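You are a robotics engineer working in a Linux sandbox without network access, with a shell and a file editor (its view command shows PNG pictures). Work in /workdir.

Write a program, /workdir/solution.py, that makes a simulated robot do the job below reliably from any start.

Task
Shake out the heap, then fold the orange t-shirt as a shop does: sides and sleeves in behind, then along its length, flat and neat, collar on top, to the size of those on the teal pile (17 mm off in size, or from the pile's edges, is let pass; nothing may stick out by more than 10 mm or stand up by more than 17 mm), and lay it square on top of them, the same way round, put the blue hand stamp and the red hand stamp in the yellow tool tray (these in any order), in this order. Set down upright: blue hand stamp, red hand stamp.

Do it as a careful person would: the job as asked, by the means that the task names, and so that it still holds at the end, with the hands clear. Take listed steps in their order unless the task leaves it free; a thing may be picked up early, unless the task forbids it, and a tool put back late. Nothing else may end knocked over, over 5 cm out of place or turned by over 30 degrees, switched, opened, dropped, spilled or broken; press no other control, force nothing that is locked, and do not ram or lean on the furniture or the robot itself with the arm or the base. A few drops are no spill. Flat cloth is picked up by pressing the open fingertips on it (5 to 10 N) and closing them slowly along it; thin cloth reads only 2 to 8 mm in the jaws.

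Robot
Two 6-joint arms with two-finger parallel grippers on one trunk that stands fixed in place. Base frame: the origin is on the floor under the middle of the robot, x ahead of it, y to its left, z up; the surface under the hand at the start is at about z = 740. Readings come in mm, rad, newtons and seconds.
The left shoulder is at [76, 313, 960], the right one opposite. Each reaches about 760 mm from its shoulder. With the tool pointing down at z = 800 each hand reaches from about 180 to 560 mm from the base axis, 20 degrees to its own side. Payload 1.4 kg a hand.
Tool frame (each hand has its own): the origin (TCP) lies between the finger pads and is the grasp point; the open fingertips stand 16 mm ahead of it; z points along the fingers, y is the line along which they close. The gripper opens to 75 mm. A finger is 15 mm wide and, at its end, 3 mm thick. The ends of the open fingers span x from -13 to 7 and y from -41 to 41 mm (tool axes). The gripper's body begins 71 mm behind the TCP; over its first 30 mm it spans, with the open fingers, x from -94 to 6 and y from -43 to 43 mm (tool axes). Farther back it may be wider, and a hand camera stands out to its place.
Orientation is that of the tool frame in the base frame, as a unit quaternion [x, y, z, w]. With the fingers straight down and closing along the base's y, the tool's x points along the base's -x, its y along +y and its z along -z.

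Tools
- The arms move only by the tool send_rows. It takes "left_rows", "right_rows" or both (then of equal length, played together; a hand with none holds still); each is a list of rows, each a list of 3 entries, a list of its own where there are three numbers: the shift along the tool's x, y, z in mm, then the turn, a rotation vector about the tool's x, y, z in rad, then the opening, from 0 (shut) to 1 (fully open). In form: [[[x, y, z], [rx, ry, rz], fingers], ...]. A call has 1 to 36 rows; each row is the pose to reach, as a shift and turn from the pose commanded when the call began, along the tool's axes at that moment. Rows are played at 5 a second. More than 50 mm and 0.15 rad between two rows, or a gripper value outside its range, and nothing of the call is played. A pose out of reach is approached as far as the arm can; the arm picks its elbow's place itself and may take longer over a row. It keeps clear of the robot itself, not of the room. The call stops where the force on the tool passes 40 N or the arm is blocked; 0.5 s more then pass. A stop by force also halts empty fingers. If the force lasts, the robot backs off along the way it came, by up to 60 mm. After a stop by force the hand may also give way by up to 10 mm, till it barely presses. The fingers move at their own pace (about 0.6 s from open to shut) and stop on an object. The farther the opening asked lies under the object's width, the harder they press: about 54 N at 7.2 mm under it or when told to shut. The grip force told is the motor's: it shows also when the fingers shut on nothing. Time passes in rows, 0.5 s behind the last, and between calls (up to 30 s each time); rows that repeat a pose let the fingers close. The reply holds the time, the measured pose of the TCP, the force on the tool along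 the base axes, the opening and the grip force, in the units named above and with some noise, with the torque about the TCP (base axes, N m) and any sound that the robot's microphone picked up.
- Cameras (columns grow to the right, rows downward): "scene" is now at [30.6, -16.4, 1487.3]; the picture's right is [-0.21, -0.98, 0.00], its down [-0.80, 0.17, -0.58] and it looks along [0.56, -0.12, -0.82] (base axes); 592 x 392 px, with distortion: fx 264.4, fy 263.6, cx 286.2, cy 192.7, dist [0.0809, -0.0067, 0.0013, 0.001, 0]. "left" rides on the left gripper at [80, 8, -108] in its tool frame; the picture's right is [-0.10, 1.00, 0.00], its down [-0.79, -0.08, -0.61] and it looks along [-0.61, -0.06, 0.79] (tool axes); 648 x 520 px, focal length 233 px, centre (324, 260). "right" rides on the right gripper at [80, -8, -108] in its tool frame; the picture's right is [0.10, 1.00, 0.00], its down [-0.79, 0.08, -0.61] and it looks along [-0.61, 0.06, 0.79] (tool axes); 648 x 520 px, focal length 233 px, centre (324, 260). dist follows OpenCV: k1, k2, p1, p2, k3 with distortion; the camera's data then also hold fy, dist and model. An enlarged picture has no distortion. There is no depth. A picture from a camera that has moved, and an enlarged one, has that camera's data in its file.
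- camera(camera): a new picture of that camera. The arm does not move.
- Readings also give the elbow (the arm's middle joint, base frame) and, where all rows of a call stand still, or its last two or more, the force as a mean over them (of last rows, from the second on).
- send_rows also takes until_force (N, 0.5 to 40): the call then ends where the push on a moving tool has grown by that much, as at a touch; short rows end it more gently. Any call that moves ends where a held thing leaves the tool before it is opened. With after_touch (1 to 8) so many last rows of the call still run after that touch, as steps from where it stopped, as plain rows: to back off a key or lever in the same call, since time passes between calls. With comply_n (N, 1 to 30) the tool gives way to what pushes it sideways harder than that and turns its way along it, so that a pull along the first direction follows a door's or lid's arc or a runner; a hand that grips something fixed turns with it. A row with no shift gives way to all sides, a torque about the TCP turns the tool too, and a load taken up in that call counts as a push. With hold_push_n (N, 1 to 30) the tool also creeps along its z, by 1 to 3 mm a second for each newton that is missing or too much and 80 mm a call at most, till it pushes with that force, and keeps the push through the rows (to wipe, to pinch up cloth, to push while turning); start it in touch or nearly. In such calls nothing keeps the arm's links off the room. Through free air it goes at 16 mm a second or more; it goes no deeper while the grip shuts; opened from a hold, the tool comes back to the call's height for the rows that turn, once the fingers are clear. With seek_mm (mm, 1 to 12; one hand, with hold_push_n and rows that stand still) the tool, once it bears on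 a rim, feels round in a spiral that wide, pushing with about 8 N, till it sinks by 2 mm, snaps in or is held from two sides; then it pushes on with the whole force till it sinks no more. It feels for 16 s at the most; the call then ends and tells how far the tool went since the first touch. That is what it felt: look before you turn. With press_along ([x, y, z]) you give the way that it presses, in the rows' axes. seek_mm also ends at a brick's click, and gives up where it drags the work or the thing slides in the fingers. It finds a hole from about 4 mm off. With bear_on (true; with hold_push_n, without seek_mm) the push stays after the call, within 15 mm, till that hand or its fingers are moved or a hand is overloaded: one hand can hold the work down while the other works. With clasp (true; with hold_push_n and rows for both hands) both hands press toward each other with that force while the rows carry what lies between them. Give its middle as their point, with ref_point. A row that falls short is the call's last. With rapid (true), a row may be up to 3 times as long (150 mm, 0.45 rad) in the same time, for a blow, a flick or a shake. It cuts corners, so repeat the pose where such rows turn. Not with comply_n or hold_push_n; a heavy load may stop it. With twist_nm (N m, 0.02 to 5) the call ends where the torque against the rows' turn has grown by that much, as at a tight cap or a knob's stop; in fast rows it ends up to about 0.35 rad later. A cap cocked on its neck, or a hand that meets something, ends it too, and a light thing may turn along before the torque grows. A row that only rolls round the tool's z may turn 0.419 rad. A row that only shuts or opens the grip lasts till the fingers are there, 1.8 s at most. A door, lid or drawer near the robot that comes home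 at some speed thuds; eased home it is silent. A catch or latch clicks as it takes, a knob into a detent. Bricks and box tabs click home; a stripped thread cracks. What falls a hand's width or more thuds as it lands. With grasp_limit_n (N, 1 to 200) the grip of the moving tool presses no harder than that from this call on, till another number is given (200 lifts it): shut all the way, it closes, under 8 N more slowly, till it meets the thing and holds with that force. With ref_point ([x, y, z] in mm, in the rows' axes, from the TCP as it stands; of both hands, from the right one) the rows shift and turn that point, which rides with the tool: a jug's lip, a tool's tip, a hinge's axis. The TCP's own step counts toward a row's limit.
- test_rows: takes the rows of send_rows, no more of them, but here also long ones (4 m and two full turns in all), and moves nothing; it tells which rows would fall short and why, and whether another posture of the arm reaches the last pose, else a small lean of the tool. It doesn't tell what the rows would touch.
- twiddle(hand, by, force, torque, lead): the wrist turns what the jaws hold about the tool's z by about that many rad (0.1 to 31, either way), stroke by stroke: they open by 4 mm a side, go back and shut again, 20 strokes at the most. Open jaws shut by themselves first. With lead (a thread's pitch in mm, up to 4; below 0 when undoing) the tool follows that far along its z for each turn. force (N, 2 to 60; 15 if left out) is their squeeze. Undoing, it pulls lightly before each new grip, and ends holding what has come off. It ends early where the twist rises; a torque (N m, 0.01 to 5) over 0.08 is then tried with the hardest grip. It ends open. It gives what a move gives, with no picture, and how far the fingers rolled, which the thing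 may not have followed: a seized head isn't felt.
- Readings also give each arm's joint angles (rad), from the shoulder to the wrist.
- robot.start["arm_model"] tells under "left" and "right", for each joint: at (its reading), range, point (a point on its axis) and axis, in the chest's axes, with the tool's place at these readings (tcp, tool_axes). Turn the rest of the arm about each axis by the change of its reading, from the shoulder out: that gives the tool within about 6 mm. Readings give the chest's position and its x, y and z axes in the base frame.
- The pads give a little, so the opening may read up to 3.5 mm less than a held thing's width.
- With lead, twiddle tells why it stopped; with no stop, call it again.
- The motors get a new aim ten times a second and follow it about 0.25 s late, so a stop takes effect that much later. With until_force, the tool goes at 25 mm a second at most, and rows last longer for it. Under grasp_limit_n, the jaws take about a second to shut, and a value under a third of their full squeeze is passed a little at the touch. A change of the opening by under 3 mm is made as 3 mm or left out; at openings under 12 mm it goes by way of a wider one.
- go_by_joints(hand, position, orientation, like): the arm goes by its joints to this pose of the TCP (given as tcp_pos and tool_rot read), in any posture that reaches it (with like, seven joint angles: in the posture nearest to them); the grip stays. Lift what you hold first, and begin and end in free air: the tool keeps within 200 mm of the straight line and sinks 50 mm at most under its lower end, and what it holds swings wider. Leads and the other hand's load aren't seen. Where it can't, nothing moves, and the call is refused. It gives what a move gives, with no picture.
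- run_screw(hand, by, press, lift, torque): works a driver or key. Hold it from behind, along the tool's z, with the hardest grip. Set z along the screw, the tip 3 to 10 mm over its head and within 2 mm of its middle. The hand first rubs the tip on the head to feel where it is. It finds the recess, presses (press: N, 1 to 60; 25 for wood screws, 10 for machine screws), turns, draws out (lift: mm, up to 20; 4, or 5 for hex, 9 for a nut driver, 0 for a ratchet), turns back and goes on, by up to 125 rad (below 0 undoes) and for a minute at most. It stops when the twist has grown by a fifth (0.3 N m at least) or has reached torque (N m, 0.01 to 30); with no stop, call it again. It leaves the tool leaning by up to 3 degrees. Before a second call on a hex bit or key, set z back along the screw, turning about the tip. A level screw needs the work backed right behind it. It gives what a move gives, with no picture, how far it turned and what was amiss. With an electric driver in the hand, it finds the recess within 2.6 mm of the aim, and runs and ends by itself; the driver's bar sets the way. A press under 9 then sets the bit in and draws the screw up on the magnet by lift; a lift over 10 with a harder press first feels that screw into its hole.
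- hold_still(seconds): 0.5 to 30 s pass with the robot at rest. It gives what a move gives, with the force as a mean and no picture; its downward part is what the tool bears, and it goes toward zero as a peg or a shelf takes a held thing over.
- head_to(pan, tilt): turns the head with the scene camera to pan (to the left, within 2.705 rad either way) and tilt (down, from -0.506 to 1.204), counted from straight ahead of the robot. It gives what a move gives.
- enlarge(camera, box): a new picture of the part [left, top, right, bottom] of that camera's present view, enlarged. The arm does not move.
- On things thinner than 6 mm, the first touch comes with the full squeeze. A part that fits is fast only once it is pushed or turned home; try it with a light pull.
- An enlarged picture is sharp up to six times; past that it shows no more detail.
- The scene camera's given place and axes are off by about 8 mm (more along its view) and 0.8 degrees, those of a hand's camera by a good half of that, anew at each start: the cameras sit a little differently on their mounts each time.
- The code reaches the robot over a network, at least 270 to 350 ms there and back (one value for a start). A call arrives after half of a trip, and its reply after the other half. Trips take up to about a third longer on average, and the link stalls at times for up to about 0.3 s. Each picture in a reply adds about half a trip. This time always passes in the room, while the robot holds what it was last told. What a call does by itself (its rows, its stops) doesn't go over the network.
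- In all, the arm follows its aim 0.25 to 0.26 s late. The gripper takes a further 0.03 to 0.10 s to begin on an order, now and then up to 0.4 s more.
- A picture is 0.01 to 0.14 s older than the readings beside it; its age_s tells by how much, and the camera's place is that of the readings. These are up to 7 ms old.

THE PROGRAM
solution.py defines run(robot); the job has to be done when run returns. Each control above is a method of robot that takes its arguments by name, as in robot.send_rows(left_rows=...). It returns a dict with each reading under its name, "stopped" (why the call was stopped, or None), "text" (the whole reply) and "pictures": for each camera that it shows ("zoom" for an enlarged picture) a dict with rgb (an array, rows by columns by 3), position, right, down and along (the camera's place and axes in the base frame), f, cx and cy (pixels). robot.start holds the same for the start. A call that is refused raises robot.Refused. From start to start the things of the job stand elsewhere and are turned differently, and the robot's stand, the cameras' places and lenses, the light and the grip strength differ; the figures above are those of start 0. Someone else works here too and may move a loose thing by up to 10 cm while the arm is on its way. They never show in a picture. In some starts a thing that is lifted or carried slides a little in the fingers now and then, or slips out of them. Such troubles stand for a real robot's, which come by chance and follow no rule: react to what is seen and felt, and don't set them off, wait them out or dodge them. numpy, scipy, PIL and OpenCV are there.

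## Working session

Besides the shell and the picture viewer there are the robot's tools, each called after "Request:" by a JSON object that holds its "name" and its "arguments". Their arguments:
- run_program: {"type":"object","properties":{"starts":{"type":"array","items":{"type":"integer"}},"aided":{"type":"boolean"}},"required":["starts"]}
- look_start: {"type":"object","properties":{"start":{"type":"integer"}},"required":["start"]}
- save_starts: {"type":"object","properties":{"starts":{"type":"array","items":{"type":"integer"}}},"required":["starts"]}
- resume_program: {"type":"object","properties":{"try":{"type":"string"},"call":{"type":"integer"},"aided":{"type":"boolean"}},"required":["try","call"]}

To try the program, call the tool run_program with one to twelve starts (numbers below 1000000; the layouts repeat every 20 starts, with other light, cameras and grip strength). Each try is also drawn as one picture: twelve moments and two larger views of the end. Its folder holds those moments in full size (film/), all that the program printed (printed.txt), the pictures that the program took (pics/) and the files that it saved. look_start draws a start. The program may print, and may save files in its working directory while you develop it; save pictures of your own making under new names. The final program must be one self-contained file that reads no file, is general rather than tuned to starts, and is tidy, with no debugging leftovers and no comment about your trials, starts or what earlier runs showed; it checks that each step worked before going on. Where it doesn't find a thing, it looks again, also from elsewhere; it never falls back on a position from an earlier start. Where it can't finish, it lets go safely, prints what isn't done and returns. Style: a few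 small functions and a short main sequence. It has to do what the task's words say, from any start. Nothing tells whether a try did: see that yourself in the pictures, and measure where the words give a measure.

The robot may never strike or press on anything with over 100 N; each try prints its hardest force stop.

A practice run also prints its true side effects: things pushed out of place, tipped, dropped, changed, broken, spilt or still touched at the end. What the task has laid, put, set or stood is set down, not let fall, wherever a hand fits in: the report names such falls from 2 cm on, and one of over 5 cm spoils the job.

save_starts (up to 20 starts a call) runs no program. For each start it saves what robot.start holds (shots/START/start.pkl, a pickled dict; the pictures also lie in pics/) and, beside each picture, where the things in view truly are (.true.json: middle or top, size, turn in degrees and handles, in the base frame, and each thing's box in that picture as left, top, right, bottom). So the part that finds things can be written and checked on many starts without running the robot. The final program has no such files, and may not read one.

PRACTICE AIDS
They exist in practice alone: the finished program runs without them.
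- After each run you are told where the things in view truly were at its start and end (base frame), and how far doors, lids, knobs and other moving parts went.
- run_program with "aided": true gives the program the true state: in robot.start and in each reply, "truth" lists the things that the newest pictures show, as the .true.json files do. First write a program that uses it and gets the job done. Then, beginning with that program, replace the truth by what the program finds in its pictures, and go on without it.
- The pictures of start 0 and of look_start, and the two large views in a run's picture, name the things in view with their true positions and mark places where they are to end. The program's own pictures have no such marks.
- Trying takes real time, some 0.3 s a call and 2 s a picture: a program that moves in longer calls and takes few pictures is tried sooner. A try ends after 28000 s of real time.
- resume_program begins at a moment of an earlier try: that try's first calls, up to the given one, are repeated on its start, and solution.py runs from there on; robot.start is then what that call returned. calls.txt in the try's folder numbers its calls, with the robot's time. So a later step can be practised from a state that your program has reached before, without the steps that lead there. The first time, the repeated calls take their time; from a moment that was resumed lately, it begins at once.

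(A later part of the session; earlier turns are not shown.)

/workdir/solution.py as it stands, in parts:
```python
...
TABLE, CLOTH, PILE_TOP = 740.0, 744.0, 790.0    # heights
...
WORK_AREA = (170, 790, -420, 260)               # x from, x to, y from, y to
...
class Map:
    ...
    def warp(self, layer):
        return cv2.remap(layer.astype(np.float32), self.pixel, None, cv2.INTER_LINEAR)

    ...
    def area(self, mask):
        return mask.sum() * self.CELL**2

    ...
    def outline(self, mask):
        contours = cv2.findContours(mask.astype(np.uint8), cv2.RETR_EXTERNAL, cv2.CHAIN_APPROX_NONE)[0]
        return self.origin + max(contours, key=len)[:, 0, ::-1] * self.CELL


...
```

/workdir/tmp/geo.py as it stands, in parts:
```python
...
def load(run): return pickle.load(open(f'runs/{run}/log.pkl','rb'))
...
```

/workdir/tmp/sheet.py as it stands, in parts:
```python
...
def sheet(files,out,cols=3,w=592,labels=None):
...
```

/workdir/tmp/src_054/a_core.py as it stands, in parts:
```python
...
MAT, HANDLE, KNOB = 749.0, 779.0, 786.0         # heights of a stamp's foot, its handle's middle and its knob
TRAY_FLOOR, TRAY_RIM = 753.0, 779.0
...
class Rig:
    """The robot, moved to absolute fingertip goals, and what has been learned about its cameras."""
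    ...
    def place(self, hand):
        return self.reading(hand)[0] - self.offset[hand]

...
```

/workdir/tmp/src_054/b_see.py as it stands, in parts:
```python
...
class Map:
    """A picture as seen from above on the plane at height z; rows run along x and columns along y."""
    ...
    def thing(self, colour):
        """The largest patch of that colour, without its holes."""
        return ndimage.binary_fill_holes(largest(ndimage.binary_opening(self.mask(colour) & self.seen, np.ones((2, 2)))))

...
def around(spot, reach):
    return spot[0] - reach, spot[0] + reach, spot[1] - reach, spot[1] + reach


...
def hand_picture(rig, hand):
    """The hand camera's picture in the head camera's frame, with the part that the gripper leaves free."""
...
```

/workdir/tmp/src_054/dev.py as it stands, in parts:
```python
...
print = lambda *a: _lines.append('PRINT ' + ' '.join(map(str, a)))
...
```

```bash
cd /workdir && python3 tmp/traytest.py 2>&1 | cut -c1-200 | head -50; cat tmp/dry2.py; cat tmp/sheet.py
```

```text
start13 151 hand [548. 363. 833.] lean 0.11 hand-tray [-27.   0.] est-true [ 4. -1.] ang 0.00 score 0.35
   stamp hover err [[8.0, -2.0], [4.0, -4.0]]
start19 295 hand [637. 329. 833.] lean 0.45 hand-tray [47. -9.] est-true [19.  8.] ang -0.05 score 0.70
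start19 297 hand [615. 350. 826.] lean 0.41 hand-tray [25. 12.] est-true [11.  9.] ang 0.01 score 0.68
start19 299 hand [576. 352. 824.] lean 0.40 hand-tray [-14.  14.] est-true [8. 8.] ang -0.05 score 0.50
start19 316 hand [564. 343. 823.] lean 0.17 hand-tray [-26.   5.] est-true [12.  3.] ang -0.05 score 0.30
   stamp hover err [[19.0, -1.0], [10.0, -3.0]]
start20 173 hand [645. 334. 817.] lean 0.46 hand-tray [44. -7.] est-true [-3. -1.] ang 0.04 score 0.57
start20 175 hand [604. 339. 814.] lean 0.38 hand-tray [ 3. -2.] est-true [-3. -0.] ang -0.02 score 0.57
start20 177 hand [565. 342. 820.] lean 0.40 hand-tray [-36.   1.] est-true [-2. -2.] ang 0.04 score 0.32
start20 198 hand [575. 346. 832.] lean 0.21 hand-tray [-26.   5.] est-true [-2. -3.] ang 0.04 score 0.27
   stamp hover err [[-2.0, -0.0], [-2.0, -0.0]]
start21 132 hand [617. 362. 833.] lean 0.37 hand-tray [42. -1.] est-true [-0.  0.] ang 0.00 score 0.59
start21 134 hand [581. 364. 828.] lean 0.30 hand-tray [6. 1.] est-true [-1.  1.] ang 0.00 score 0.59
start21 136 hand [534. 365. 830.] lean 0.30 hand-tray [-41.   2.] est-true [1. 0.] ang 0.00 score 0.23
start21 154 hand [529. 354. 822.] lean 0.09 hand-tray [ -5. -74.] est-true [22. 58.] ang 0.70 score 1.00
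   stamp hover err [[1.0, -3.0], [1.0, 1.0]]
start22 150 hand [590. 336. 826.] lean 0.33 hand-tray [10.  1.] est-true [-2.  3.] ang -0.05 score 0.65
start22 152 hand [551. 336. 828.] lean 0.34 hand-tray [-29.   1.] est-true [-1.  1.] ang -0.05 score 0.38
start22 175 hand [545. 337. 822.] lean 0.07 hand-tray [-35.   2.] est-true [-1. -4.] ang -0.05 score 0.22
   stamp hover err [[-0.0, -0.0], [0.0, -2.0]]
start23 142 hand [625. 358. 820.] lean 0.40 hand-tray [45. -2.] est-true [8. 4.] ang -0.02 score 0.59
start23 144 hand [582. 359. 822.] lean 0.37 hand-tray [ 2. -1.] est-true [2. 2.] ang -0.02 score 0.57
start23 146 hand [550. 360. 822.] lean 0.37 hand-tray [-30.  -0.] est-true [2. 1.] ang -0.02 score 0.33
start23 166 hand [550. 359. 827.] lean 0.11 hand-tray [-30.  -1.] est-true [ 3. -1.] ang -0.02 score 0.22
   stamp hover err [[9.0, 0.0], [5.0, -4.0]]
start24 285 hand [657. 338. 819.] lean 0.51 hand-tray [ 47. -17.] est-true [ 8. -1.] ang 0.02 score 0.55
start24 287 hand [623. 350. 818.] lean 0.38 hand-tray [13. -5.] est-true [3. 1.] ang 0.02 score 0.58
start24 289 hand [581. 360. 821.] lean 0.37 hand-tray [-29.   5.] est-true [4. 2.] ang 0.02 score 0.33
start24 309 hand [585. 357. 826.] lean 0.25 hand-tray [-25.   2.] est-true [4. 2.] ang 0.02 score 0.25
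   stamp hover err [[8.0, -6.0], [4.0, -3.0]]
start26 141 hand [636. 328. 826.] lean 0.43 hand-tray [46. -5.] est-true [-2. -0.] ang 0.03 score 0.53
start26 143 hand [599. 331. 822.] lean 0.35 hand-tray [ 9. -2.] est-true [-14.  -2.] ang 0.09 score 0.57
start26 145 hand [548. 338. 831.] lean 0.37 hand-tray [-42.   5.] est-true [-2.  2.] ang 0.03 score 0.27
start26 167 hand [559. 335. 835.] lean 0.15 hand-tray [-31.   2.] est-true [-3.  2.] ang 0.03 score 0.20
   stamp hover err [[1.0, -3.0], [1.0, -1.0]]
start29 156 hand [541. 336. 828.] lean 0.07 hand-tray [-23.  -7.] est-true [8. 2.] ang -0.07 score 0.32
   stamp hover err [[21.0, -4.0], [11.0, -4.0]]
start32 116 hand [618. 350. 827.] lean 0.38 hand-tray [35. -1.] est-true [-7.  5.] ang -0.08 score 0.56
start32 118 hand [577. 358. 824.] lean 0.33 hand-tray [-6.  7.] est-true [-3.  1.] ang -0.08 score 0.51
start32 133 hand [552. 360. 835.] lean 0.13 hand-tray [-31.   9.] est-true [-4. -5.] ang -0.08 score 0.38
   stamp hover err [[-1.0, 2.0], [-1.0, 0.0]]
start35 165 hand [594. 363. 823.] lean 0.29 hand-tray [-27.  12.] est-true [ 1. -2.] ang 0.02 score 0.43
   stamp hover err [[3.0, -4.0], [1.0, -1.0]]
start38 102 hand [620. 349. 810.] lean 0.39 hand-tray [44.  2.] est-true [ 7. -3.] ang 0.01 score 0.58
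start38 104 hand [569. 343. 812.] lean 0.40 hand-tray [-7. -4.] est-true [4. 2.] ang 0.01 score 0.46
start38 120 hand [553. 341. 837.] lean 0.14 hand-tray [-23.  -6.] est-true [1. 2.] ang 0.01 score 0.35
   stamp hover err [[7.0, -5.0], [4.0, -3.0]]
"""kinematic stand-in for the new library"""
import sys, pickle, json, numpy as np, builtins, os
sys.path.insert(0,'/workdir'); os.makedirs('/tmp/dry',exist_ok=True); os.chdir('/tmp/dry')
import solution as S
from scipy.spatial.transform import Rotation as Rot
class Fake:
    Refused=ValueError
    def __init__(s,n):
        s.start=pickle.load(open(f'/workdir/shots/{n}/start.pkl','rb')); s.o=dict(s.start); s.t=0; s.calls=0
        s.o['text']=''; s.o['stopped']=None; s.o['truth']=json.load(open(f'/workdir/shots/{n}/pics/000_scene.true.json'))['things']
        s.o['pictures']={**s.o['pictures'],'zoom':s.o['pictures']['scene']}
    def out(s):
        s.calls+=1; o=dict(s.o); o['time']=round(s.t,1); return o
    def camera(s,camera):
        o=s.out()
        if camera!='scene':
            p=dict(o['pictures'][camera]); R0=Rot.from_quat(s.start[camera+'_tool_rot']); R=Rot.from_quat(s.o[camera+'_tool_rot'])*R0.inv()
            p['position']=R.apply(p['position']-s.start[camera+'_tcp_pos'])+s.o[camera+'_tcp_pos']
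            for k in ('right','down','along'): p[k]=R.apply(p[k])
            o['pictures']={camera:p}
        return o
    def send_rows(s,rapid=False,**k):
        path={h:[(np.array(s.o[h+'_tcp_pos'])+Rot.from_quat(s.o[h+'_tool_rot']).apply(S.TIP),Rot.from_quat(s.o[h+'_tool_rot']))]*37 for h in S.SIDE}
        bad=[]
        for h in S.SIDE:
            rows=k.get(h+'_rows')
            if not rows: continue
            p=np.array(s.o[h+'_tcp_pos']); r=Rot.from_quat(s.o[h+'_tool_rot']); a=np.zeros(3); w=Rot.identity(); f=3 if rapid else 1
            for i,(d,v,g) in enumerate(rows):
                d=np.array(d); v=Rot.from_rotvec(v)
                if np.linalg.norm(d-a)>50*f or (w.inv()*v).magnitude()>0.15*f: print('ROW TOO LONG',h,i,np.linalg.norm(d-a),(w.inv()*v).magnitude())
                a,w=d,v; q=p+r.apply(d); R=r*v; tip=q+R.apply(S.TIP)
                path[h][i]=(tip,R); n=i+1
                c=S.hand_clearance(tip,R); m=S.posture(h,tip,R)[0]
                if c<5 or m<0.0: bad.append((round(m,2),round(c),h,i,tip.round(0)))
            s.o[h+'_tcp_pos']=q.tolist(); s.o[h+'_tool_rot']=R.as_quat().tolist(); s.o[h+'_finger_gap']=max(g*75,getattr(s,'thick',1.8))
        if bad: print('call',s.calls+1,len(bad),'rows; worst',min(bad,key=lambda b:min(b[0],b[1]/100)))
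        cl=[S.arm_clearance(path['left'][i],path['right'][i]) for i in range(n)]
        if min(cl)<0: i=int(np.argmin(cl)); print('call',s.calls+1,'row',i,'ARMS',round(min(cl)),path['left'][i][0].round(0),path['right'][i][0].round(0))
        s.o['left_mean force']=s.o['right_mean force']=[0,0,5]
        s.t+=0.9+0.2*n; return s.out()
    def __getattr__(s,n):
        if n=='thick': raise AttributeError
        return lambda **k: s.out()
if __name__=='__main__':
    for n in sys.argv[1:]:
        f=Fake(int(n)); S._lines.clear(); S.run(f); print(n,'t',f.t,S._lines[-1][-600:])
import sys, cv2, numpy as np, glob
def sheet(files,out,cols=3,w=592,labels=None):
    ims=[]
    for i,f in enumerate(files):
        im=cv2.imread(f) if isinstance(f,str) else f
        im=cv2.resize(im,(w,int(im.shape[0]*w/im.shape[1])),interpolation=cv2.INTER_AREA if im.shape[1]>w else cv2.INTER_CUBIC)
        lab=labels[i] if labels else (f.replace('runs/','').replace('/pics','').replace('.png','') if isinstance(f,str) else str(i))
        cv2.putText(im,lab,(4,14),0,0.45,(0,0,0),3); cv2.putText(im,lab,(4,14),0,0.45,(0,255,255),1)
        ims.append(im)
    rows=[]
    for r in range(0,len(ims),cols):
        row=ims[r:r+cols]; H=max(i.shape[0] for i in row)
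        row=[np.vstack([i,np.zeros((H-i.shape[0],w,3),np.uint8)]) for i in row]
        row+=[np.zeros((H,w,3),np.uint8)]*(cols-len(row))
        rows.append(np.hstack(row))
    cv2.imwrite(out,np.vstack(rows))
if __name__=='__main__':
    sheet(sys.argv[3:],'tmp/s.png',int(sys.argv[1]),int(sys.argv[2]))
```

```bash
cd /workdir && python3 tmp/ev.py 054 | cut -c1-900; python3 tmp/fin.py 054
```

```text
== 054_start13 311.3 fast True across False 13 l2.0 r2.0 hem0.89 r3.2 hem0.87 [45]!cloth lies out of reach [47]!cloth lies out of reach [49]!cloth lies out of reach [51]!cloth lies out of reach [53]!cloth lies out of reach [55]!cloth lies out of reach [57]!cloth lies out of reach [59]!cloth lies out of reach [61]!cloth lies out of reach [63]!cloth lies out of reach [65]!shirt does not come open l2.6 r2.4 hem0.76 r2.4 hem1.00 STITCH@102 hem1.00 l2.2 r2.0 FLAT@120 [120]!shirt does not lie flat on its face [122]!UnboundLocalError("cannot access local variable 'frame' wh UnboundLocalError: cannot access local variable 'frame' where it is not associated with a value TRAY@124 [137]!hand did not close on red stamp TRAY@138
== 054_start19 776.3 fast False across True 19 l0.0 [18]!left hand miss l0.0 [24]!left hand miss l0.0 [32]!left hand miss [33]!cloth could not be pinched up l0.0 [43]!left hand miss l0.0 [49]!left hand miss l0.0 [57]!left hand miss [58]!cloth could not be pinched up l0.0 [66]!left hand miss l0.0 [74]!left hand miss l1.3 r2.7 hem1.00 l1.7 r2.1 hem1.00 STITCH@116 hem1.00 l1.7 r2.1 FLAT@135 [135]!shirt does not lie flat on its face l2.3 r2.7 hem1.00 l0.0 [168]!left hand miss l0.0 [174]!left hand miss l1.3 r2.7 hem1.00 STITCH@195 hem1.00 l0.0 [205]!left hand miss hem1.00 l0.0 [212]!left hand miss hem1.00 l2.1 r4.0 FLAT@228 l3.6 SLEEVE@236 r3.4 SLEEVE@244 CORNER@246x2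 r2.9 STRIP@258 l0.0 [263]!left hand miss STRIP@264 l0.0 [268]!left hand miss STRIP@269 [273]!(stopped in row 9 (left hand): force on tool passed its li [274]!('cloth could not be pinched up') _length TRAY@276 TRAY@302
== 054_start20 447.6 fast False across False 0 l2.7 r3.0 hem0.97 l3.0 r3.4 hem1.00 STITCH@52 hem1.00 l1.1 [62]!left hand miss hem1.00 l2.3 r2.3 FLAT@78 l1.9 SLEEVE@86 r2.3 SLEEVE@94 CORNER@96 [107]!(stopped in row 7 (left hand): held thing left tool [113]!(stopped in row 2 (left hand): force on tool passed its li l1.9 CORNER@121 STRIP@121 l2.3 r4.6 RAISED@130 PACK@136 l8.7 r9.1 LAND:@149 [152]!('shirt does not lie as expected') 0, 201, 20)).T.round(0) TRAY@155 TRAY@180
== 054_start21 326.8 fast False across True 1 l2.8 r2.2 hem1.00 l2.2 r1.6 hem1.00 STITCH@49 hem1.00 l1.9 r2.2 FLAT@68 l2.2 SLEEVE@76 r3.1 SLEEVE@86 CORNER@88x2 r0.0 [100]!right hand miss r0.0 [105]!right hand miss r0.0 [110]!right hand miss [111]!('cloth could not be pinched up') "solution.py", line 800, TRAY@113 TRAY@139
== 054_start22 395.9 fast True across True 2 l1.8 r2.2 hem1.00 l2.2 r3.2 hem1.00 STITCH@48 hem1.00 l2.2 r2.0 FLAT@69 l2.2 SLEEVE@77 r2.5 SLEEVE@85 CORNER@87x2 r3.0 STRIP@99 l3.0 r6.2 RAISED@107 PACK@113 l7.0 r7.2 LAND:@126 FINAL@128 TRAY@128 TRAY@155
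== 054_start23 331.7 fast False across True 3 l2.1 r1.7 hem0.91 r1.9 hem0.88 [43]!cloth lies out of reach [45]!cloth lies out of reach [47]!cloth lies out of reach [49]!cloth lies out of reach [51]!cloth lies out of reach [53]!cloth lies out of reach [55]!cloth lies out of reach [57]!cloth lies out of reach [59]!cloth lies out of reach [61]!cloth lies out of reach [63]!shirt does not come open l2.9 r2.9 hem0.88 r2.5 hem1.00 STITCH@100 hem1.00 l2.1 r2.9 FLAT@121 [121]!shirt does not lie flat on its face [123]!UnboundLocalError("cannot access local variable 'frame' wh UnboundLocalError: cannot access local variable 'frame' where it is not associated with a value TRAY@125 TRAY@149
== 054_start24 646.9 fast False across True 4 l1.1 [18]!left hand miss l1.9 r2.3 hem0.81 r2.7 hem0.86 [55]!cloth lies out of reach [57]!cloth lies out of reach [59]!cloth lies out of reach [61]!cloth lies out of reach [63]!cloth lies out of reach [65]!cloth lies out of reach [67]!cloth lies out of reach [69]!cloth lies out of reach [71]!cloth lies out of reach [73]!cloth lies out of reach [75]!shirt does not come open l0.0 [87]!left hand miss l0.0 [98]!left hand miss l0.0 [105]!left hand miss [106]!cloth could not be pinched up l0.0 [117]!left hand miss l0.0 [128]!left hand miss l0.0 [135]!left hand miss [136]!cloth could not be pinched up l0.0 [143]!left hand miss l0.0 [154]!left hand miss l0.0 [161]!left hand miss [162]!cloth could not be pinched up l0.0 [169]!left hand miss l0.0 [180]!left hand miss l0.0 [187]!left hand miss [188]!cloth could not be pinched up l0.0 [195]!left hand mis
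== 054_start26 363.1 fast True across True 6 l2.0 r2.0 hem1.00 [36]!(out of reach) l1.7 r2.1 hem1.00 STITCH@52 hem1.00 l2.0 r2.3 FLAT@71 l1.7 SLEEVE@79 r2.3 SLEEVE@87 CORNER@89x2 STRIP@89 l4.2 r4.0 RAISED@100 PACK@106 l6.9 r4.4 LAND:@119 FINAL@121 TRAY@121 TRAY@148
== 054_start29 362.8 fast True across True 9 l1.4 r2.9 hem1.00 STITCH@29 hem1.00 l2.3 r2.0 FLAT@50 FLAT@54 l3.2 SLEEVE@62 r2.3 SLEEVE@70 CORNER@72 l2.0 CORNER@82 r3.5 STRIP@94 l4.1 r2.9 RAISED@102 PACK@108 l7.5 r7.8 LAND:@121 FINAL@123 TRAY@123 [141]!hand did not close on red stamp TRAY@142
== 054_start32 306.9 fast True across True 12 l1.6 r2.4 hem1.00 STITCH@27 hem1.00 l2.0 r2.2 FLAT@46 FLAT@50 l3.4 SLEEVE@58 r2.8 SLEEVE@66 CORNER@68 l2.2 CORNER@79 STRIP@79 [85]!(stopped in row 8 (left hand): force on tool passed its li STRIP@86 l0.0 [90]!left hand miss STRIP@91 l0.0 [95]!left hand miss [96]!('cloth could not be pinched up') _length TRAY@98 TRAY@121
== 054_start35 419.5 fast True across False 15 l1.2 [18]!left hand miss [24]!(stopped in row 2 (left hand): force on tool passed its li l1.4 r2.4 hem1.00 STITCH@41 hem1.00 l2.2 r2.4 FLAT@59 FLAT@63 l3.4 SLEEVE@71 r2.4 SLEEVE@79 CORNER@81 l2.2 CORNER@93 STRIP@93 l2.2 r0.0 [101]!right hand miss STRIP@102 l2.4 r2.2 RAISED@109 PACK@115 l4.3 r7.2 LAND:@128 [130]!('shirt does not lie as expected') 0, 201, 20)).T.round(0) TRAY@133 [147]!hand did not close on red stamp TRAY@148
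== 054_start38 252.7 fast False across False 18 l2.1 r2.8 hem1.00 STITCH@27 hem1.00 l2.3 r2.3 FLAT@48 FLAT@52 l3.0 SLEEVE@60 r3.0 SLEEVE@68 CORNER@70 l1.6 [82]!('(stopped in row 7 (left hand): held thing left tool TRAY@84 TRAY@107
054_start13 blue [-28.  -5.] z775 t0 red [  39. -115.] z771 t0
054_start19 blue [-33.  -8.] z767 t101 red [16. 15.] z775 t0 tray moved [0. 6. 0.]
054_start20 shirt [[142, -90], [142, 82], [-44, 107], [-54, -91]] neck [128. -23.] z 801/834 blue [-24.   6.] z775 t0 red [-54. -26.] z767 t101 tray moved [-9. -2.  0.]
054_start21 blue [-15. -85.] z771 t0 red [-38.  -9.] z775 t0 tray moved [-31.  70.   0.]
054_start22 shirt [[-83, -103], [102, -73], [79, 98], [-108, 86]] neck [95. 19.] z 807/832 blue [-59. -10.] z767 t101 red [-16.   9.] z775 t0
054_start23 blue [-31.  -3.] z820 t0 red [-31.  -0.] z775 t0
054_start24 blue [-23.  -3.] z779 t38 red [-59.  -5.] z775 t0 tray moved [-4.  0.  0.] hirt moved [ 7. 40.  0.]
054_start26 shirt [[-92, -104], [91, -107], [93, 95], [-106, 96]] neck [99.  3.] z 802/827 blue [-1.  3.] z767 t101 red [-65.   5.] z775 t0 tray moved [-7.  0.  0.]
054_start29 shirt [[-92, -124], [98, -99], [101, 77], [-100, 83]] neck [98. -4.] z 803/830 blue [-35.  -6.] z775 t0 red [  41. -113.] z771 t0
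054_start32 blue [-60.  20.] z767 t101 red [-1.  5.] z775 t0
054_start35 shirt [[-72, -89], [101, -75], [85, 73], [-74, 83]] neck [90. -3.] z 809/844 blue [-26.   3.] z775 t0 red [  39. -113.] z771 t0
054_start38 blue [-47.  -9.] z779 t26 red [-7. -6.] z775 t0
```

```bash
cd /workdir && cat > tmp/tt2.py <<'E'
exec(open('tmp/traytest.py').read().split('class R')[0])
d='runs/054_start21'
L=pickle.load(open(f'{d}/log.pkl','rb')); RR=pickle.load(open(f'{d}/rig.pkl','rb')); n=0; ims=[]
for i,(name,o) in enumerate(L):
    if name not in ('camera','enlarge','start'): n+=1; state=o
    for t in o.get('truth') or []:
        if t['name']=='yellow tool tray': T=t
    if i in (132,154):
        rig=Rig.__new__(Rig); vars(rig).update(pickle.loads(RR[n])[0]); rig.state=state; rig.call=lambda *a,**k:o
        p=hand_picture(rig,'left'); print(i,T['centre'],T['yaw'],[t['name'] for t in o['truth']])
        foot, rim = (Map(p, around(rig.place('left')[:2], 240), z) for z in (MAT, TRAY_RIM))
        v=((2 * (foot.thing("yellow") & rim.thing("yellow")) - 1) * (foot.seen & rim.seen))
        ims+=[p['rgb'][...,::-1].copy(),cv2.cvtColor(((v+1)*127).astype(np.uint8)[::-1,::-1].copy(),cv2.COLOR_GRAY2BGR)]
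sys.path.insert(0,'tmp'); from sheet import sheet; sheet(ims,'tmp/s.png',4,380)
E
python3 tmp/tt2.py
```

```text
132 [575.0, 363.0, 764.0] -90.0 ['orange t-shirt', 'blue hand stamp', 'tray', 'red hand stamp', 'yellow tool tray', 'class ware board', 'folded teal t-shirt', 'folded teal t-shirt', 'shirt pile ware board']
154 [534.0, 428.0, 825.0] -82.0 ['orange t-shirt', 'blue hand stamp', 'tray', 'red hand stamp', 'yellow tool tray', 'class ware board', 'folded teal t-shirt', 'folded teal t-shirt', 'shirt pile ware board']
```

View /workdir/tmp/s.png

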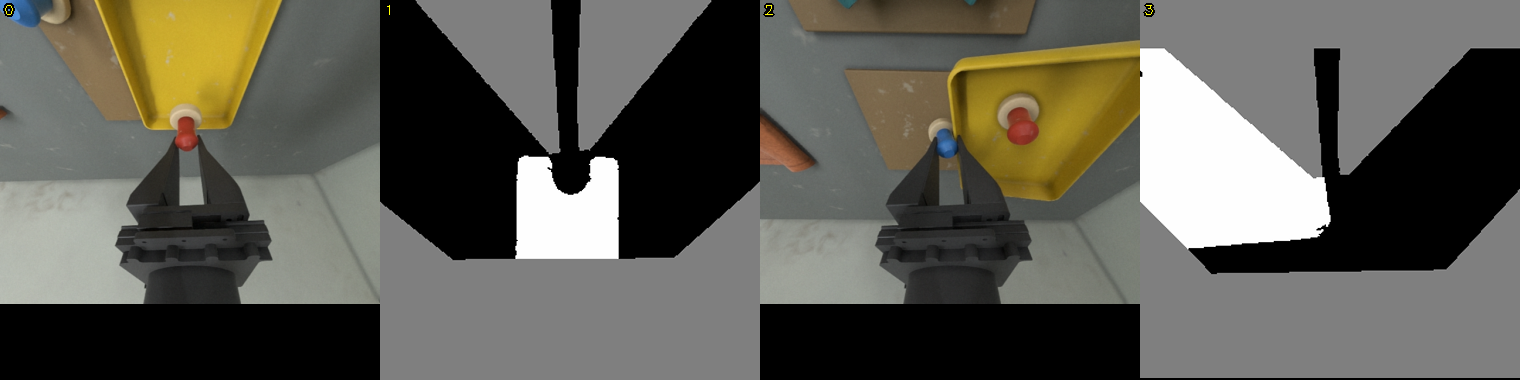

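```bash
cd /workdir && cat > tmp/tt3.py <<'E'
import pickle,sys,numpy as np
L=pickle.load(open(f'runs/{sys.argv[1]}/log.pkl','rb')); last=None
for i,(name,o) in enumerate(L):
    s={}
    for t in o.get('truth') or []: s.setdefault(t['name'],t)
    if i>=int(sys.argv[2]) and 'yellow tool tray' in s:
        T=s['yellow tool tray']; print(i,name,o.get('time'),T['centre'],T['yaw'],T.get('tilt'),'hand',np.round(o.get('left_tcp_pos',[0])),o.get('left_finger_gap'),o.get('left_wrist_force'), (o.get('stopped') or '')[:50])
E
python3 tmp/tt3.py 054_start21 138; grep -n -i "moved\|someone\|pushed" runs/054_start21/*.txt | cut -c1-250 | head; ls runs/054_start21
```

```text
138 send_rows 295.5 [575.0, 363.0, 764.0] -90.0 0 hand [534. 365. 793.] 20.5 [0.2, -0.1, 1.4] 
139 send_rows 299.5 [575.0, 363.0, 764.0] -90.0 0 hand [309. 538. 977.] 75.0 [3.3, 2.2, 0.2] 
140 enlarge None [575.0, 363.0, 764.0] -90.0 0 hand [0] None None 
141 enlarge None [575.0, 363.0, 764.0] -90.0 0 hand [0] None None 
142 send_rows 303.0 [575.0, 363.0, 764.0] -90.0 0 hand [515. 244. 921.] 60.1 [-5.7, 0.1, -1.8] 
143 send_rows 304.4 [575.0, 363.0, 764.0] -90.0 0 hand [518. 243. 843.] 60.1 [0.1, -0.9, 0.0] 
144 camera None [575.0, 363.0, 764.0] -90.0 0 hand [0] None None 
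145 send_rows 306.3 [575.0, 363.0, 764.0] -90.0 0 hand [554. 266. 839.] 60.1 [-3.9, -0.5, 0.2] 
146 camera None [575.0, 363.0, 764.0] -90.0 0 hand [0] None None 
147 send_rows 309.7 [575.0, 363.0, 764.0] -90.0 0 hand [556. 274. 768.] 60.1 [2.4, -0.4, 6.8] 
148 send_rows 311.5 [575.0, 363.0, 764.0] -90.0 0 hand [555. 274. 787.] 60.1 [-1.2, 0.8, 0.5] 
149 camera None [575.0, 363.0, 764.0] -90.0 0 hand [0] None None 
150 send_rows 314.0 [578.0, 344.0, 778.0] -92.0 11 hand [557. 272. 791.] 21.1 [-0.4, 0.0, 0.0] 
151 send_rows 315.6 [575.0, 344.0, 812.0] -92.0 11 hand [555. 272. 825.] 21.1 [3.7, -0.4, -2.5] 
152 send_rows 316.8 [573.0, 344.0, 825.0] -92.0 11 hand [552. 272. 838.] 21.1 [2.6, -0.3, -1.3] 
153 send_rows 318.6 [534.0, 428.0, 825.0] -82.0 12 hand [526. 353. 839.] 21.1 [-2.2, -0.1, -1.6] 
154 camera None [534.0, 428.0, 825.0] -82.0 12 hand [0] None None 
155 send_rows 320.8 [544.0, 429.0, 816.0] -82.0 11 hand [536. 354. 828.] 21.1 [0.2, -0.2, 0.2] 
156 send_rows 322.8 [544.0, 429.0, 778.0] -82.0 12 hand [535. 354. 790.] 21.1 [0.3, 0.5, 0.3] 
157 send_rows 326.8 [544.0, 433.0, 764.0] -82.0 0 hand [304. 536. 979.] 75.0 [2.5, 1.0, 1.3] 
009_pile.png
010_pinch.png
013_regl.png
015_regr.png
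017_regr.png
026_laid.png
029_pinch.png
032_regl.png
034_regl.png
037_regr.png
039_regr.png
041_regr.png
050_laid.png
052_pinch.png
054_regl.png
056_regl.png
058_regr.png
060_regr.png
062_regr.png
069_flat.png
071_pinch.png
073_regl.png
075_regl.png
079_pinch.png
081_regr.png
083_regr.png
085_regr.png
088_z_sides.png
092_pinch.png
095_regr.png
097_regr.png
099_regr.png
102_pinch.png
107_pinch.png
118_stamp.png
121_stamp.png
123_stamp.png
125_stamp.png
132_regl.png
134_regl.png
136_regl.png
144_stamp.png
146_stamp.png
149_stamp.png
154_regl.png
calls.txt
film
film.png
log.pkl
log.txt
pics
printed.txt
rig.pkl
solution.py
```

```bash
cd /workdir && ls -t tmp/*.py | head -20; grep -l -i "letter\|face" tmp/*.py; python3 - <<'E'
import pickle,glob,numpy as np
for d in sorted(glob.glob('runs/054_*')):
    L=pickle.load(open(d+'/log.pkl','rb')); first={}; out=[]
    for i,(name,o) in enumerate(L):
        s={}
        for t in o.get('truth') or []: s.setdefault(t['name'],t)
        for k in ('blue hand stamp','red hand stamp','yellow tool tray'):
            if k in s:
                c=np.array(s[k]['centre'])
                if k in first and np.linalg.norm(c-first[k])>8 and first[k][2]<773 and abs(c[2]-first[k][2])<2: out.append((k[:4],i,o.get('time'),(c-first[k]).tolist(),np.round(np.array(o.get('left_tcp_pos',[0,0,0]))-first[k]).tolist()))
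                first[k]=c
    print(d[-7:],out)
E
```

```text
tmp/tt3.py
tmp/tt2.py
tmp/traytest.py
tmp/tilt.py
tmp/comp2.py
tmp/fin.py
tmp/ev.py
tmp/dry3.py
tmp/tc.py
tmp/dry4.py
tmp/comp.py
tmp/press.py
tmp/hemtest2.py
tmp/w.py
tmp/hemtest.py
tmp/coll.py
tmp/far.py
tmp/ed.py
tmp/dry2.py
tmp/off1.py
tmp/dry3.py
tmp/hemtest2.py
start13 []
start19 [('red ', 280, 716.6, [-26.0, 16.0, 0.0], [4.0, 2.0, 73.0])]
start20 [('red ', 201, 447.6, [-6.0, -11.0, 0.0], [-236.0, 204.0, 208.0])]
start21 [('blue', 143, 304.4, [33.0, 22.0, 0.0], [-7.0, -7.0, 72.0])]
start22 []
start23 []
start24 []
start26 []
start29 []
start32 []
start35 []
start38 []
```

```bash
cd /workdir && python3 - <<'E'
import pickle,glob,numpy as np
L=pickle.load(open('runs/054_start22/log.pkl','rb'))
for i in (26,49,69):
    for j in range(i-1,i+2):
        if L[j][0]=='enlarge':
            print(j,[t for t in L[j][1]['truth'] if 'orange' in t['name']][0])
E
cat tmp/hemtest2.py | head -40; ls runs/*/*_laid.png | wc -l; ls runs/*/*_flat.png | wc -l;  ls runs/*/*_laid.png | cut -d/ -f2 | cut -d_ -f1 | uniq -c | tr '\n' ' '
```

```text
49 {'name': 'orange t-shirt', 'centre': [360.0, -99.0, 750.0], 'corners': [[532.0, -269.0, 744.0], [558.0, 50.0, 747.0], [283.0, 141.0, 762.0], [264.0, -306.0, 776.0]], 'top_z': 786.0, 'own_corners': [[558.0, 50.0, 747.0], [532.0, -269.0, 744.0], [280.0, -309.0, 775.0], [309.0, 137.0, 755.0]], 'lies_open': 0.65, 'neck': [376.0, -108.0, 751.0]}
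70 {'name': 'orange t-shirt', 'centre': [448.0, -38.0, 744.0], 'corners': [[346.0, -277.0, 749.0], [681.0, -163.0, 767.0], [657.0, 119.0, 762.0], [325.0, 203.0, 744.0]], 'top_z': 775.0, 'own_corners': [[655.0, 115.0, 770.0], [670.0, -166.0, 763.0], [356.0, -278.0, 747.0], [319.0, 194.0, 743.0]], 'lies_open': 0.98, 'neck': [249.0, -53.0, 742.0]}
import sys; sys.path.insert(0,'/workdir/tmp')
from hemtest import *
for run,n in (('047_start6',63),('040_start1',48),('048_start3',27),('048_start12',29),('047_start7',31),('047_start7',49),('047_start19',31),('047_start18',42),('048_start9',77),('047_start38',47)):
    v,o=view_of(run,n); S._lines.clear(); h=S.find_hem(v); r=(h and S.stitched(v,*h), S.face_up(v)); print(run,n,r,' '.join(' '.join(S._lines).split()))
28
71
     28 054 
```

```bash
cd /workdir && cat > tmp/facetest.py <<'E'
import re,glob,numpy as np,pickle,sys,cv2,os
sys.path.insert(0,'/workdir'); import solution as S
from solution import *
import builtins; print=builtins.print
def whites(view):
    redness, x = view.warp(view.tint[0]), view.xy[..., 0]
    band = view.shape & (np.abs(view.xy[..., 1] - view.middle[1]) < 90)
    inside = (np.abs(view.xy[..., 1] - view.middle[1]) < 90) & (x > x[band].min()) & (x < x[band].max())
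    white = inside & (redness < 0.7 * np.median(redness[view.shape])) & (view.light > np.median(view.light[view.shape]) + 0.2)
    return white, x[band].min()
ims=[];labs=[]
for f in sorted(glob.glob('runs/054_*/*_laid.png')+glob.glob('runs/05[0-4]_*/*_flat.png')+glob.glob('runs/04[789]_*/*_flat.png')):
    d=os.path.dirname(f); i=int(os.path.basename(f)[:3])
    if d!=globals().get('dd'): L=pickle.load(open(d+'/log.pkl','rb')); dd=d; RR=pickle.load(open(d+'/rig.pkl','rb')) if os.path.exists(d+'/rig.pkl') else None
    if RR is None or L[i][0]!='enlarge': continue
    st=pickle.loads(RR[max(k for k in RR if k!='scene')])[0]
    o=L[i][1]; p=o['pictures']['zoom']; p={**p,'grey':st['grey']['scene'],'position':p['position']+st['nearer']*RR['scene']['along']}
    v=Map(p,WORK_AREA,CLOTH); v.shape=v.thing('orange'); v.edge=v.outline(v.shape); v.middle=v.xy[v.shape].mean(0)
    t=[t for t in o['truth'] if 'orange' in t['name']][0]; c=np.array(t['own_corners']); up=c[0,1]<c[1,1]
    w,near=whites(v); rows=np.flatnonzero(w.sum(1)>4)
    wid=w[rows[rows>rows[-1]-20]].any(0).sum()*1.5 if len(rows) else 0
    print(f[5:-4],'UP' if up else 'down','open',t['lies_open'],'wide',wid,'beyond',round(v.xy[rows[-1],0,0]-near) if len(rows) else None,'area',round(v.area(w)),'in shape',round(v.area(w&v.shape)))
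E
python3 tmp/facetest.py
```

```text
047_start12/059_flat UP open 0.93 wide 28.5 beyond 254 area 1800 in shape 1800
047_start12/063_flat UP open 0.88 wide 22.5 beyond 272 area 1400 in shape 1400
047_start12/067_flat UP open 0.81 wide 28.5 beyond 254 area 2016 in shape 2016
047_start12/071_flat UP open 0.87 wide 22.5 beyond 276 area 1397 in shape 1397
047_start18/058_flat down open 0.95 wide 0 beyond None area 0 in shape 0
047_start19/047_flat down open 0.95 wide 0 beyond None area 0 in shape 0
047_start19/051_flat down open 0.95 wide 0 beyond None area 0 in shape 0
047_start19/055_flat down open 0.94 wide 0 beyond None area 0 in shape 0
047_start19/059_flat down open 0.94 wide 0 beyond None area 0 in shape 0
047_start38/047_flat down open 0.96 wide 0 beyond None area 0 in shape 0
047_start6/081_flat down open 0.87 wide 0 beyond None area 0 in shape 0
047_start6/085_flat down open 0.85 wide 0 beyond None area 0 in shape 0
047_start6/089_flat down open 0.87 wide 0 beyond None area 2 in shape 0
047_start6/093_flat down open 0.87 wide 0 beyond None area 7 in shape 0
047_start6/113_flat down open 0.81 wide 0 beyond None area 0 in shape 0
047_start6/117_flat down open 0.83 wide 0 beyond None area 0 in shape 0
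047_start6/121_flat down open 0.82 wide 0 beyond None area 0 in shape 0
047_start6/125_flat down open 0.81 wide 0 beyond None area 0 in shape 0
047_start7/049_flat UP open 0.98 wide 112.5 beyond 184 area 4077 in shape 4077
047_start9/049_flat down open 0.96 wide 0 beyond None area 0 in shape 0
047_start9/053_flat down open 0.97 wide 0 beyond None area 0 in shape 0
047_start9/057_flat down open 0.97 wide 0 beyond None area 0 in shape 0
047_start9/061_flat down open 0.97 wide 0 beyond None area 0 in shape 0
048_start0/070_flat down open 0.72 wide 81.0 beyond 15 area 477 in shape 0
048_start0/074_flat down open 0.74 wide 64.5 beyond 10 area 299 in shape 0
048_start0/078_flat down open 0.73 wide 82.5 beyond 14 area 518 in shape 0
048_start0/113_flat down open 0.72 wide 43.5 beyond 6 area 148 in shape 0
048_start0/117_flat down open 0.75 wide 7.5 beyond 2 area 18 in shape 0
048_start0/121_flat down open 0.75 wide 72.0 beyond 8 area 256 in shape 0
048_start12/047_flat down open 0.95 wide 0 beyond None area 0 in shape 0
048_start12/051_flat down open 0.96 wide 0 beyond None area 0 in shape 0
048_start13/072_flat down open 0.81 wide 0 beyond None area 0 in shape 0
048_start13/076_flat down open 0.77 wide 0 beyond None area 0 in shape 0
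048_start13/080_flat down open 0.75 wide 0 beyond None area 0 in shape 0
048_start13/119_flat down open 0.88 wide 0 beyond None area 0 in shape 0
048_start13/123_flat down open 0.89 wide 0 beyond None area 0 in shape 0
048_start13/127_flat down open 0.89 wide 0 beyond None area 0 in shape 0
048_start9/047_flat down open 0.88 wide 0 beyond None area 0 in shape 0
048_start9/051_flat down open 0.89 wide 0 beyond None area 0 in shape 0
048_start9/055_flat down open 0.89 wide 0 beyond None area 0 in shape 0
048_start9/093_flat down open 0.96 wide 0 beyond None area 0 in shape 0
048_start9/097_flat down open 0.97 wide 0 beyond None area 0 in shape 0
054_start13/030_laid UP open 0.74 wide 118.5 beyond 68 area 2367 in shape 1400
054_start13/044_laid UP open 0.65 wide 0 beyond None area 0 in shape 0
054_start13/087_laid UP open 0.65 wide 0 beyond None area 0 in shape 0
054_start13/103_laid UP open 0.72 wide 0 beyond None area 0 in shape 0
054_start13/121_flat UP open 0.97 wide 112.5 beyond 183 area 3998 in shape 3998
054_start19/094_laid down open 0.59 wide 106.5 beyond 38 area 1264 in shape 1163
054_start19/117_laid UP open 0.65 wide 64.5 beyond 42 area 549 in shape 86
054_start19/136_flat UP open 0.93 wide 106.5 beyond 183 area 3508 in shape 3508
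054_start19/157_laid UP open 0.78 wide 121.5 beyond 64 area 2952 in shape 1064
054_start19/196_laid down open 0.72 wide 63.0 beyond 39 area 1629 in shape 86
054_start19/229_flat down open 0.96 wide 0 beyond None area 0 in shape 0
054_start20/030_laid UP open 0.73 wide 124.5 beyond 56 area 2203 in shape 1152
054_start20/053_laid down open 0.61 wide 64.5 beyond 42 area 1600 in shape 1595
054_start20/079_flat down open 0.98 wide 0 beyond None area 0 in shape 0
054_start21/026_laid UP open 0.74 wide 118.5 beyond 52 area 1904 in shape 1287
054_start21/050_laid down open 0.66 wide 64.5 beyond 52 area 1872 in shape 1872
054_start21/069_flat down open 0.95 wide 0 beyond None area 0 in shape 0
054_start22/030_laid UP open 0.75 wide 118.5 beyond 64 area 2635 in shape 1386
054_start22/049_laid down open 0.65 wide 64.5 beyond 56 area 2295 in shape 2295
054_start22/070_flat down open 0.98 wide 0 beyond None area 0 in shape 0
054_start23/028_laid UP open 0.73 wide 115.5 beyond 69 area 2293 in shape 1382
054_start23/042_laid UP open 0.67 wide 0 beyond None area 0 in shape 0
054_start23/083_laid UP open 0.64 wide 0 beyond None area 0 in shape 0
054_start23/101_laid UP open 0.71 wide 0 beyond None area 0 in shape 0
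054_start23/122_flat UP open 0.98 wide 114.0 beyond 182 area 3928 in shape 3928
054_start24/038_laid UP open 0.73 wide 115.5 beyond 60 area 2074 in shape 1292
054_start24/054_laid UP open 0.66 wide 0 beyond None area 0 in shape 0
054_start24/228_laid UP open 0.66 wide 0 beyond None area 0 in shape 0
054_start24/246_laid UP open 0.73 wide 0 beyond None area 0 in shape 0
054_start24/266_flat UP open 0.98 wide 79.5 beyond 178 area 3272 in shape 3258
054_start26/032_laid UP open 0.76 wide 121.5 beyond 62 area 2032 in shape 911
054_start26/053_laid down open 0.69 wide 60.0 beyond 68 area 2617 in shape 2617
054_start26/072_flat down open 0.98 wide 0 beyond None area 0 in shape 0
054_start29/030_laid down open 0.66 wide 61.5 beyond 64 area 2437 in shape 2437
054_start29/051_flat down open 0.95 wide 0 beyond None area 0 in shape 0
054_start29/055_flat down open 0.96 wide 0 beyond None area 0 in shape 0
054_start32/028_laid down open 0.64 wide 58.5 beyond 56 area 1737 in shape 1672
054_start32/047_flat down open 0.96 wide 0 beyond None area 0 in shape 0
054_start32/051_flat down open 0.96 wide 0 beyond None area 0 in shape 0
054_start35/042_laid down open 0.67 wide 60.0 beyond 62 area 2540 in shape 2540
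054_start35/060_flat down open 0.94 wide 0 beyond None area 0 in shape 0
054_start35/064_flat down open 0.95 wide 0 beyond None area 0 in shape 0
054_start38/028_laid down open 0.63 wide 58.5 beyond 54 area 1807 in shape 1782
054_start38/049_flat down open 0.96 wide 0 beyond None area 0 in shape 0
054_start38/053_flat down open 0.96 wide 0 beyond None area 0 in shape 0
```

```bash
cd /workdir && python3 tmp/sheet.py 3 440 $(for s in 22 26 29; do ls runs/054_start$s/*_land.png; done; for s in 22 26 29; do ls runs/054_start$s/*_z_final.png; done) && grep -h "land: fold" runs/054_*/log.txt | cut -c1-200
```

```text
      land: fold [-20.1 -20.7] middle [ -1.4 -10.1] [(([ 64. , -60.1]), 809), (([57.6, 57.9]), 810)]
      land: fold [ -8.7 -20.9] middle [-10.3   4.4] [(([ 62.7, -66.2]), 809), (([58.2, 63. ]), 821)]
      land: fold [-3.4 -8.8] middle [-2.3 -1.4] [(([ 68.1, -69.9]), 805), (([68. , 59.1]), 824)]
      land: fold [-10.8 -13.5] middle [ 7.2 19.9] [(([ 57. , -71.2]), 808), (([52.8, 69.7]), 811)]
      land: fold [-20.2 -20.1] middle [ 0.6 -4.4] [(([ 63.8, -66. ]), 807), (([61.6, 59.3]), 811)]
```

View /workdir/tmp/s.png

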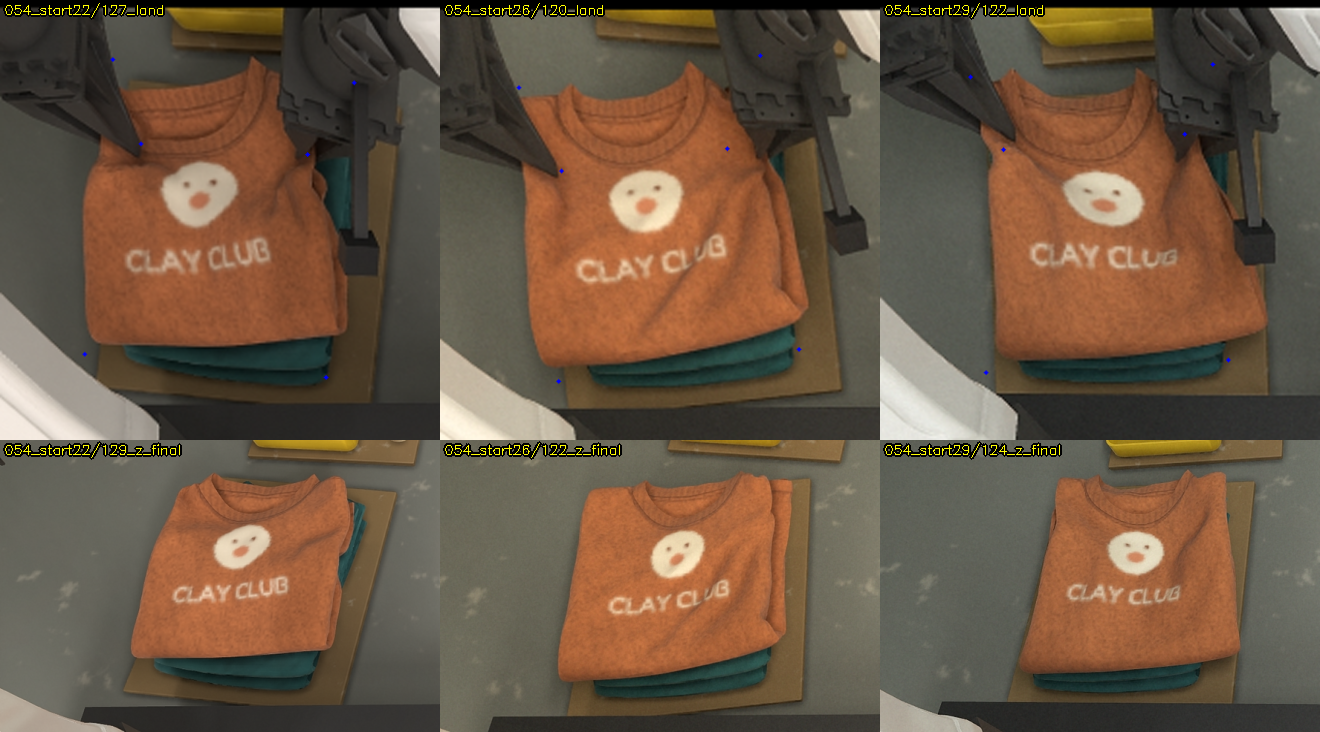

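```bash
cd /workdir && for s in 19 20 22 26 29 32 35; do echo == $s; grep -h -A2 "^      strip" runs/054_start$s/log.txt | tail -2 | tr -s ' ' | tr -d '.'; grep -h "^      sleeve \|raised hem" runs/054_start$s/log.txt | tr -s ' ' | tr '\n' ' '; echo; grep -h -A3 "^      pack" runs/054_start$s/log.txt | tail -4 | tr -s ' ' | cut -c1-150; done;  python3 tmp/sheet.py 6 300 $(for s in 19 20 22 26 29 35; do ls runs/054_start$s/*_z_sides.png; done; for s in 19 20 22 26 29 35; do ls runs/054_start$s/*_z_strip.png; done)
```

```text
== 19
 [[-86 -89 -91 -91 -91 -92 -93 -92 -92 -91 -89 -87 -84]
 [ 92 93 93 92 90 92 93 93 92 92 91 91 91]]
 sleeve left [124.1 226.4]  sleeve right [ 86.9 -207.7] 
== 20
 [[ -94 -91 -91 -92 -91 -87 -86 -90 -95 -96 -98 -102 -104]
 [ 91 90 91 90 90 91 94 93 95 96 98 99 99]]
 sleeve left [ 96.6 231.3]  sleeve right [ 122.3 -238.8]  raised hem 275.94 drift -8.29 
 pack [538.6 -34.6] 3.18 length [[ 3. -3. -5. 1. 11. 25. 27. 25. 21. 13. 4.]
 [213. 213. 214. 215. 215. 216. 215. 216. 215. 214. 213.]] 
 [[-101. -101. -101. -100. -98. -97. -97. -97. -98.]
 [ 103. 103. 100. 98. 97. 97. 97. 98. 97.]]
== 22
 [[-90 -92 -93 -92 -92 -93 -93 -93 -92 -93 -91 -88 -86]
 [ 95 93 93 91 89 91 93 93 93 93 92 89 87]]
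 sleeve left [105.4 235.3]  sleeve right [ 112.5 -235.4]  raised hem 282.50 drift -22.03 
 pack [522.9 -42. ] 3.22 length [[ 20. 12. 4. 13. 17. 20. 18. 6. -1. -4. -3.]
 [222. 221. 223. 222. 224. 223. 224. 224. 222. 222. 222.]] 
 [[-92. -93. -92. -94. -96. -95. -94. -94. -96.]
 [ 89. 92. 93. 93. 94. 94. 94. 95. 96.]]
== 26
 [[ -97 -96 -96 -95 -95 -93 -93 -96 -99 -100 -100 -100 -100]
 [ 96 96 96 94 93 95 95 97 97 98 100 100 103]]
 sleeve left [107.5 234.6]  sleeve right [ 111.6 -238.7]  raised hem 281.81 drift -14.86 
 pack [548.5 -36.2] 3.26 length [[ 4. 2. 3. 12. 18. 21. 22. 11. -0. 9. 14.]
 [219. 219. 220. 221. 221. 220. 219. 218. 217. 215. 213.]] 
 [[-101. -99. -99. -98. -99. -99. -97. -98. -97.]
 [ 101. 100. 98. 99. 98. 97. 98. 98. 99.]]
== 29
 [[ -89 -92 -94 -96 -97 -98 -101 -102 -103 -101 -98 -91 -83]
 [ 92 95 96 96 96 97 99 99 101 102 101 100 99]]
 sleeve left [ 82.9 194.2]  sleeve right [ 126.6 -218.6]  raised hem 277.24 drift -4.78 
 pack [535.8 -49. ] 3.20 length [[ -2. -6. -6. 14. 24. 25. 23. 14. 17. 32. 24.]
 [222. 225. 227. 230. 232. 234. 235. 236. 236. 235. 234.]] 
 [[ -91. -91. -93. -96. -99. -102. -101. -103. -104.]
 [ 87. 90. 93. 95. 100. 102. 102. 101. 101.]]
== 32
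 [[-90 -91 -93 -91 -90 -90 -88 -90 -91 -92 -93 -92 -92]
 [ 91 91 91 92 92 94 97 97 95 90 90 92 92]]
 sleeve left [ 80.9 187.8]  sleeve right [ 112.3 -232.7] 
== 35
 [[-85 -83 -84 -85 -84 -86 -86 -86 -85 -83 -82 -80 -80]
 [ 79 82 84 85 85 85 86 87 85 84 79 79 80]]
 sleeve left [ 76.1 191.8]  sleeve right [ 116.8 -227.8]  raised hem 294.10 drift -14.57 
 pack [520.7 -54.7] 3.26 length [[ 12. 8. -1. 12. 13. 12. 11. 11. 2. 2. 4.]
 [201. 203. 206. 206. 208. 208. 209. 207. 208. 206. 204.]] 
 [[-78. -79. -81. -82. -85. -87. -88. -87. -80.]
 [ 80. 81. 82. 81. 83. 84. 87. 91. 89.]]
```

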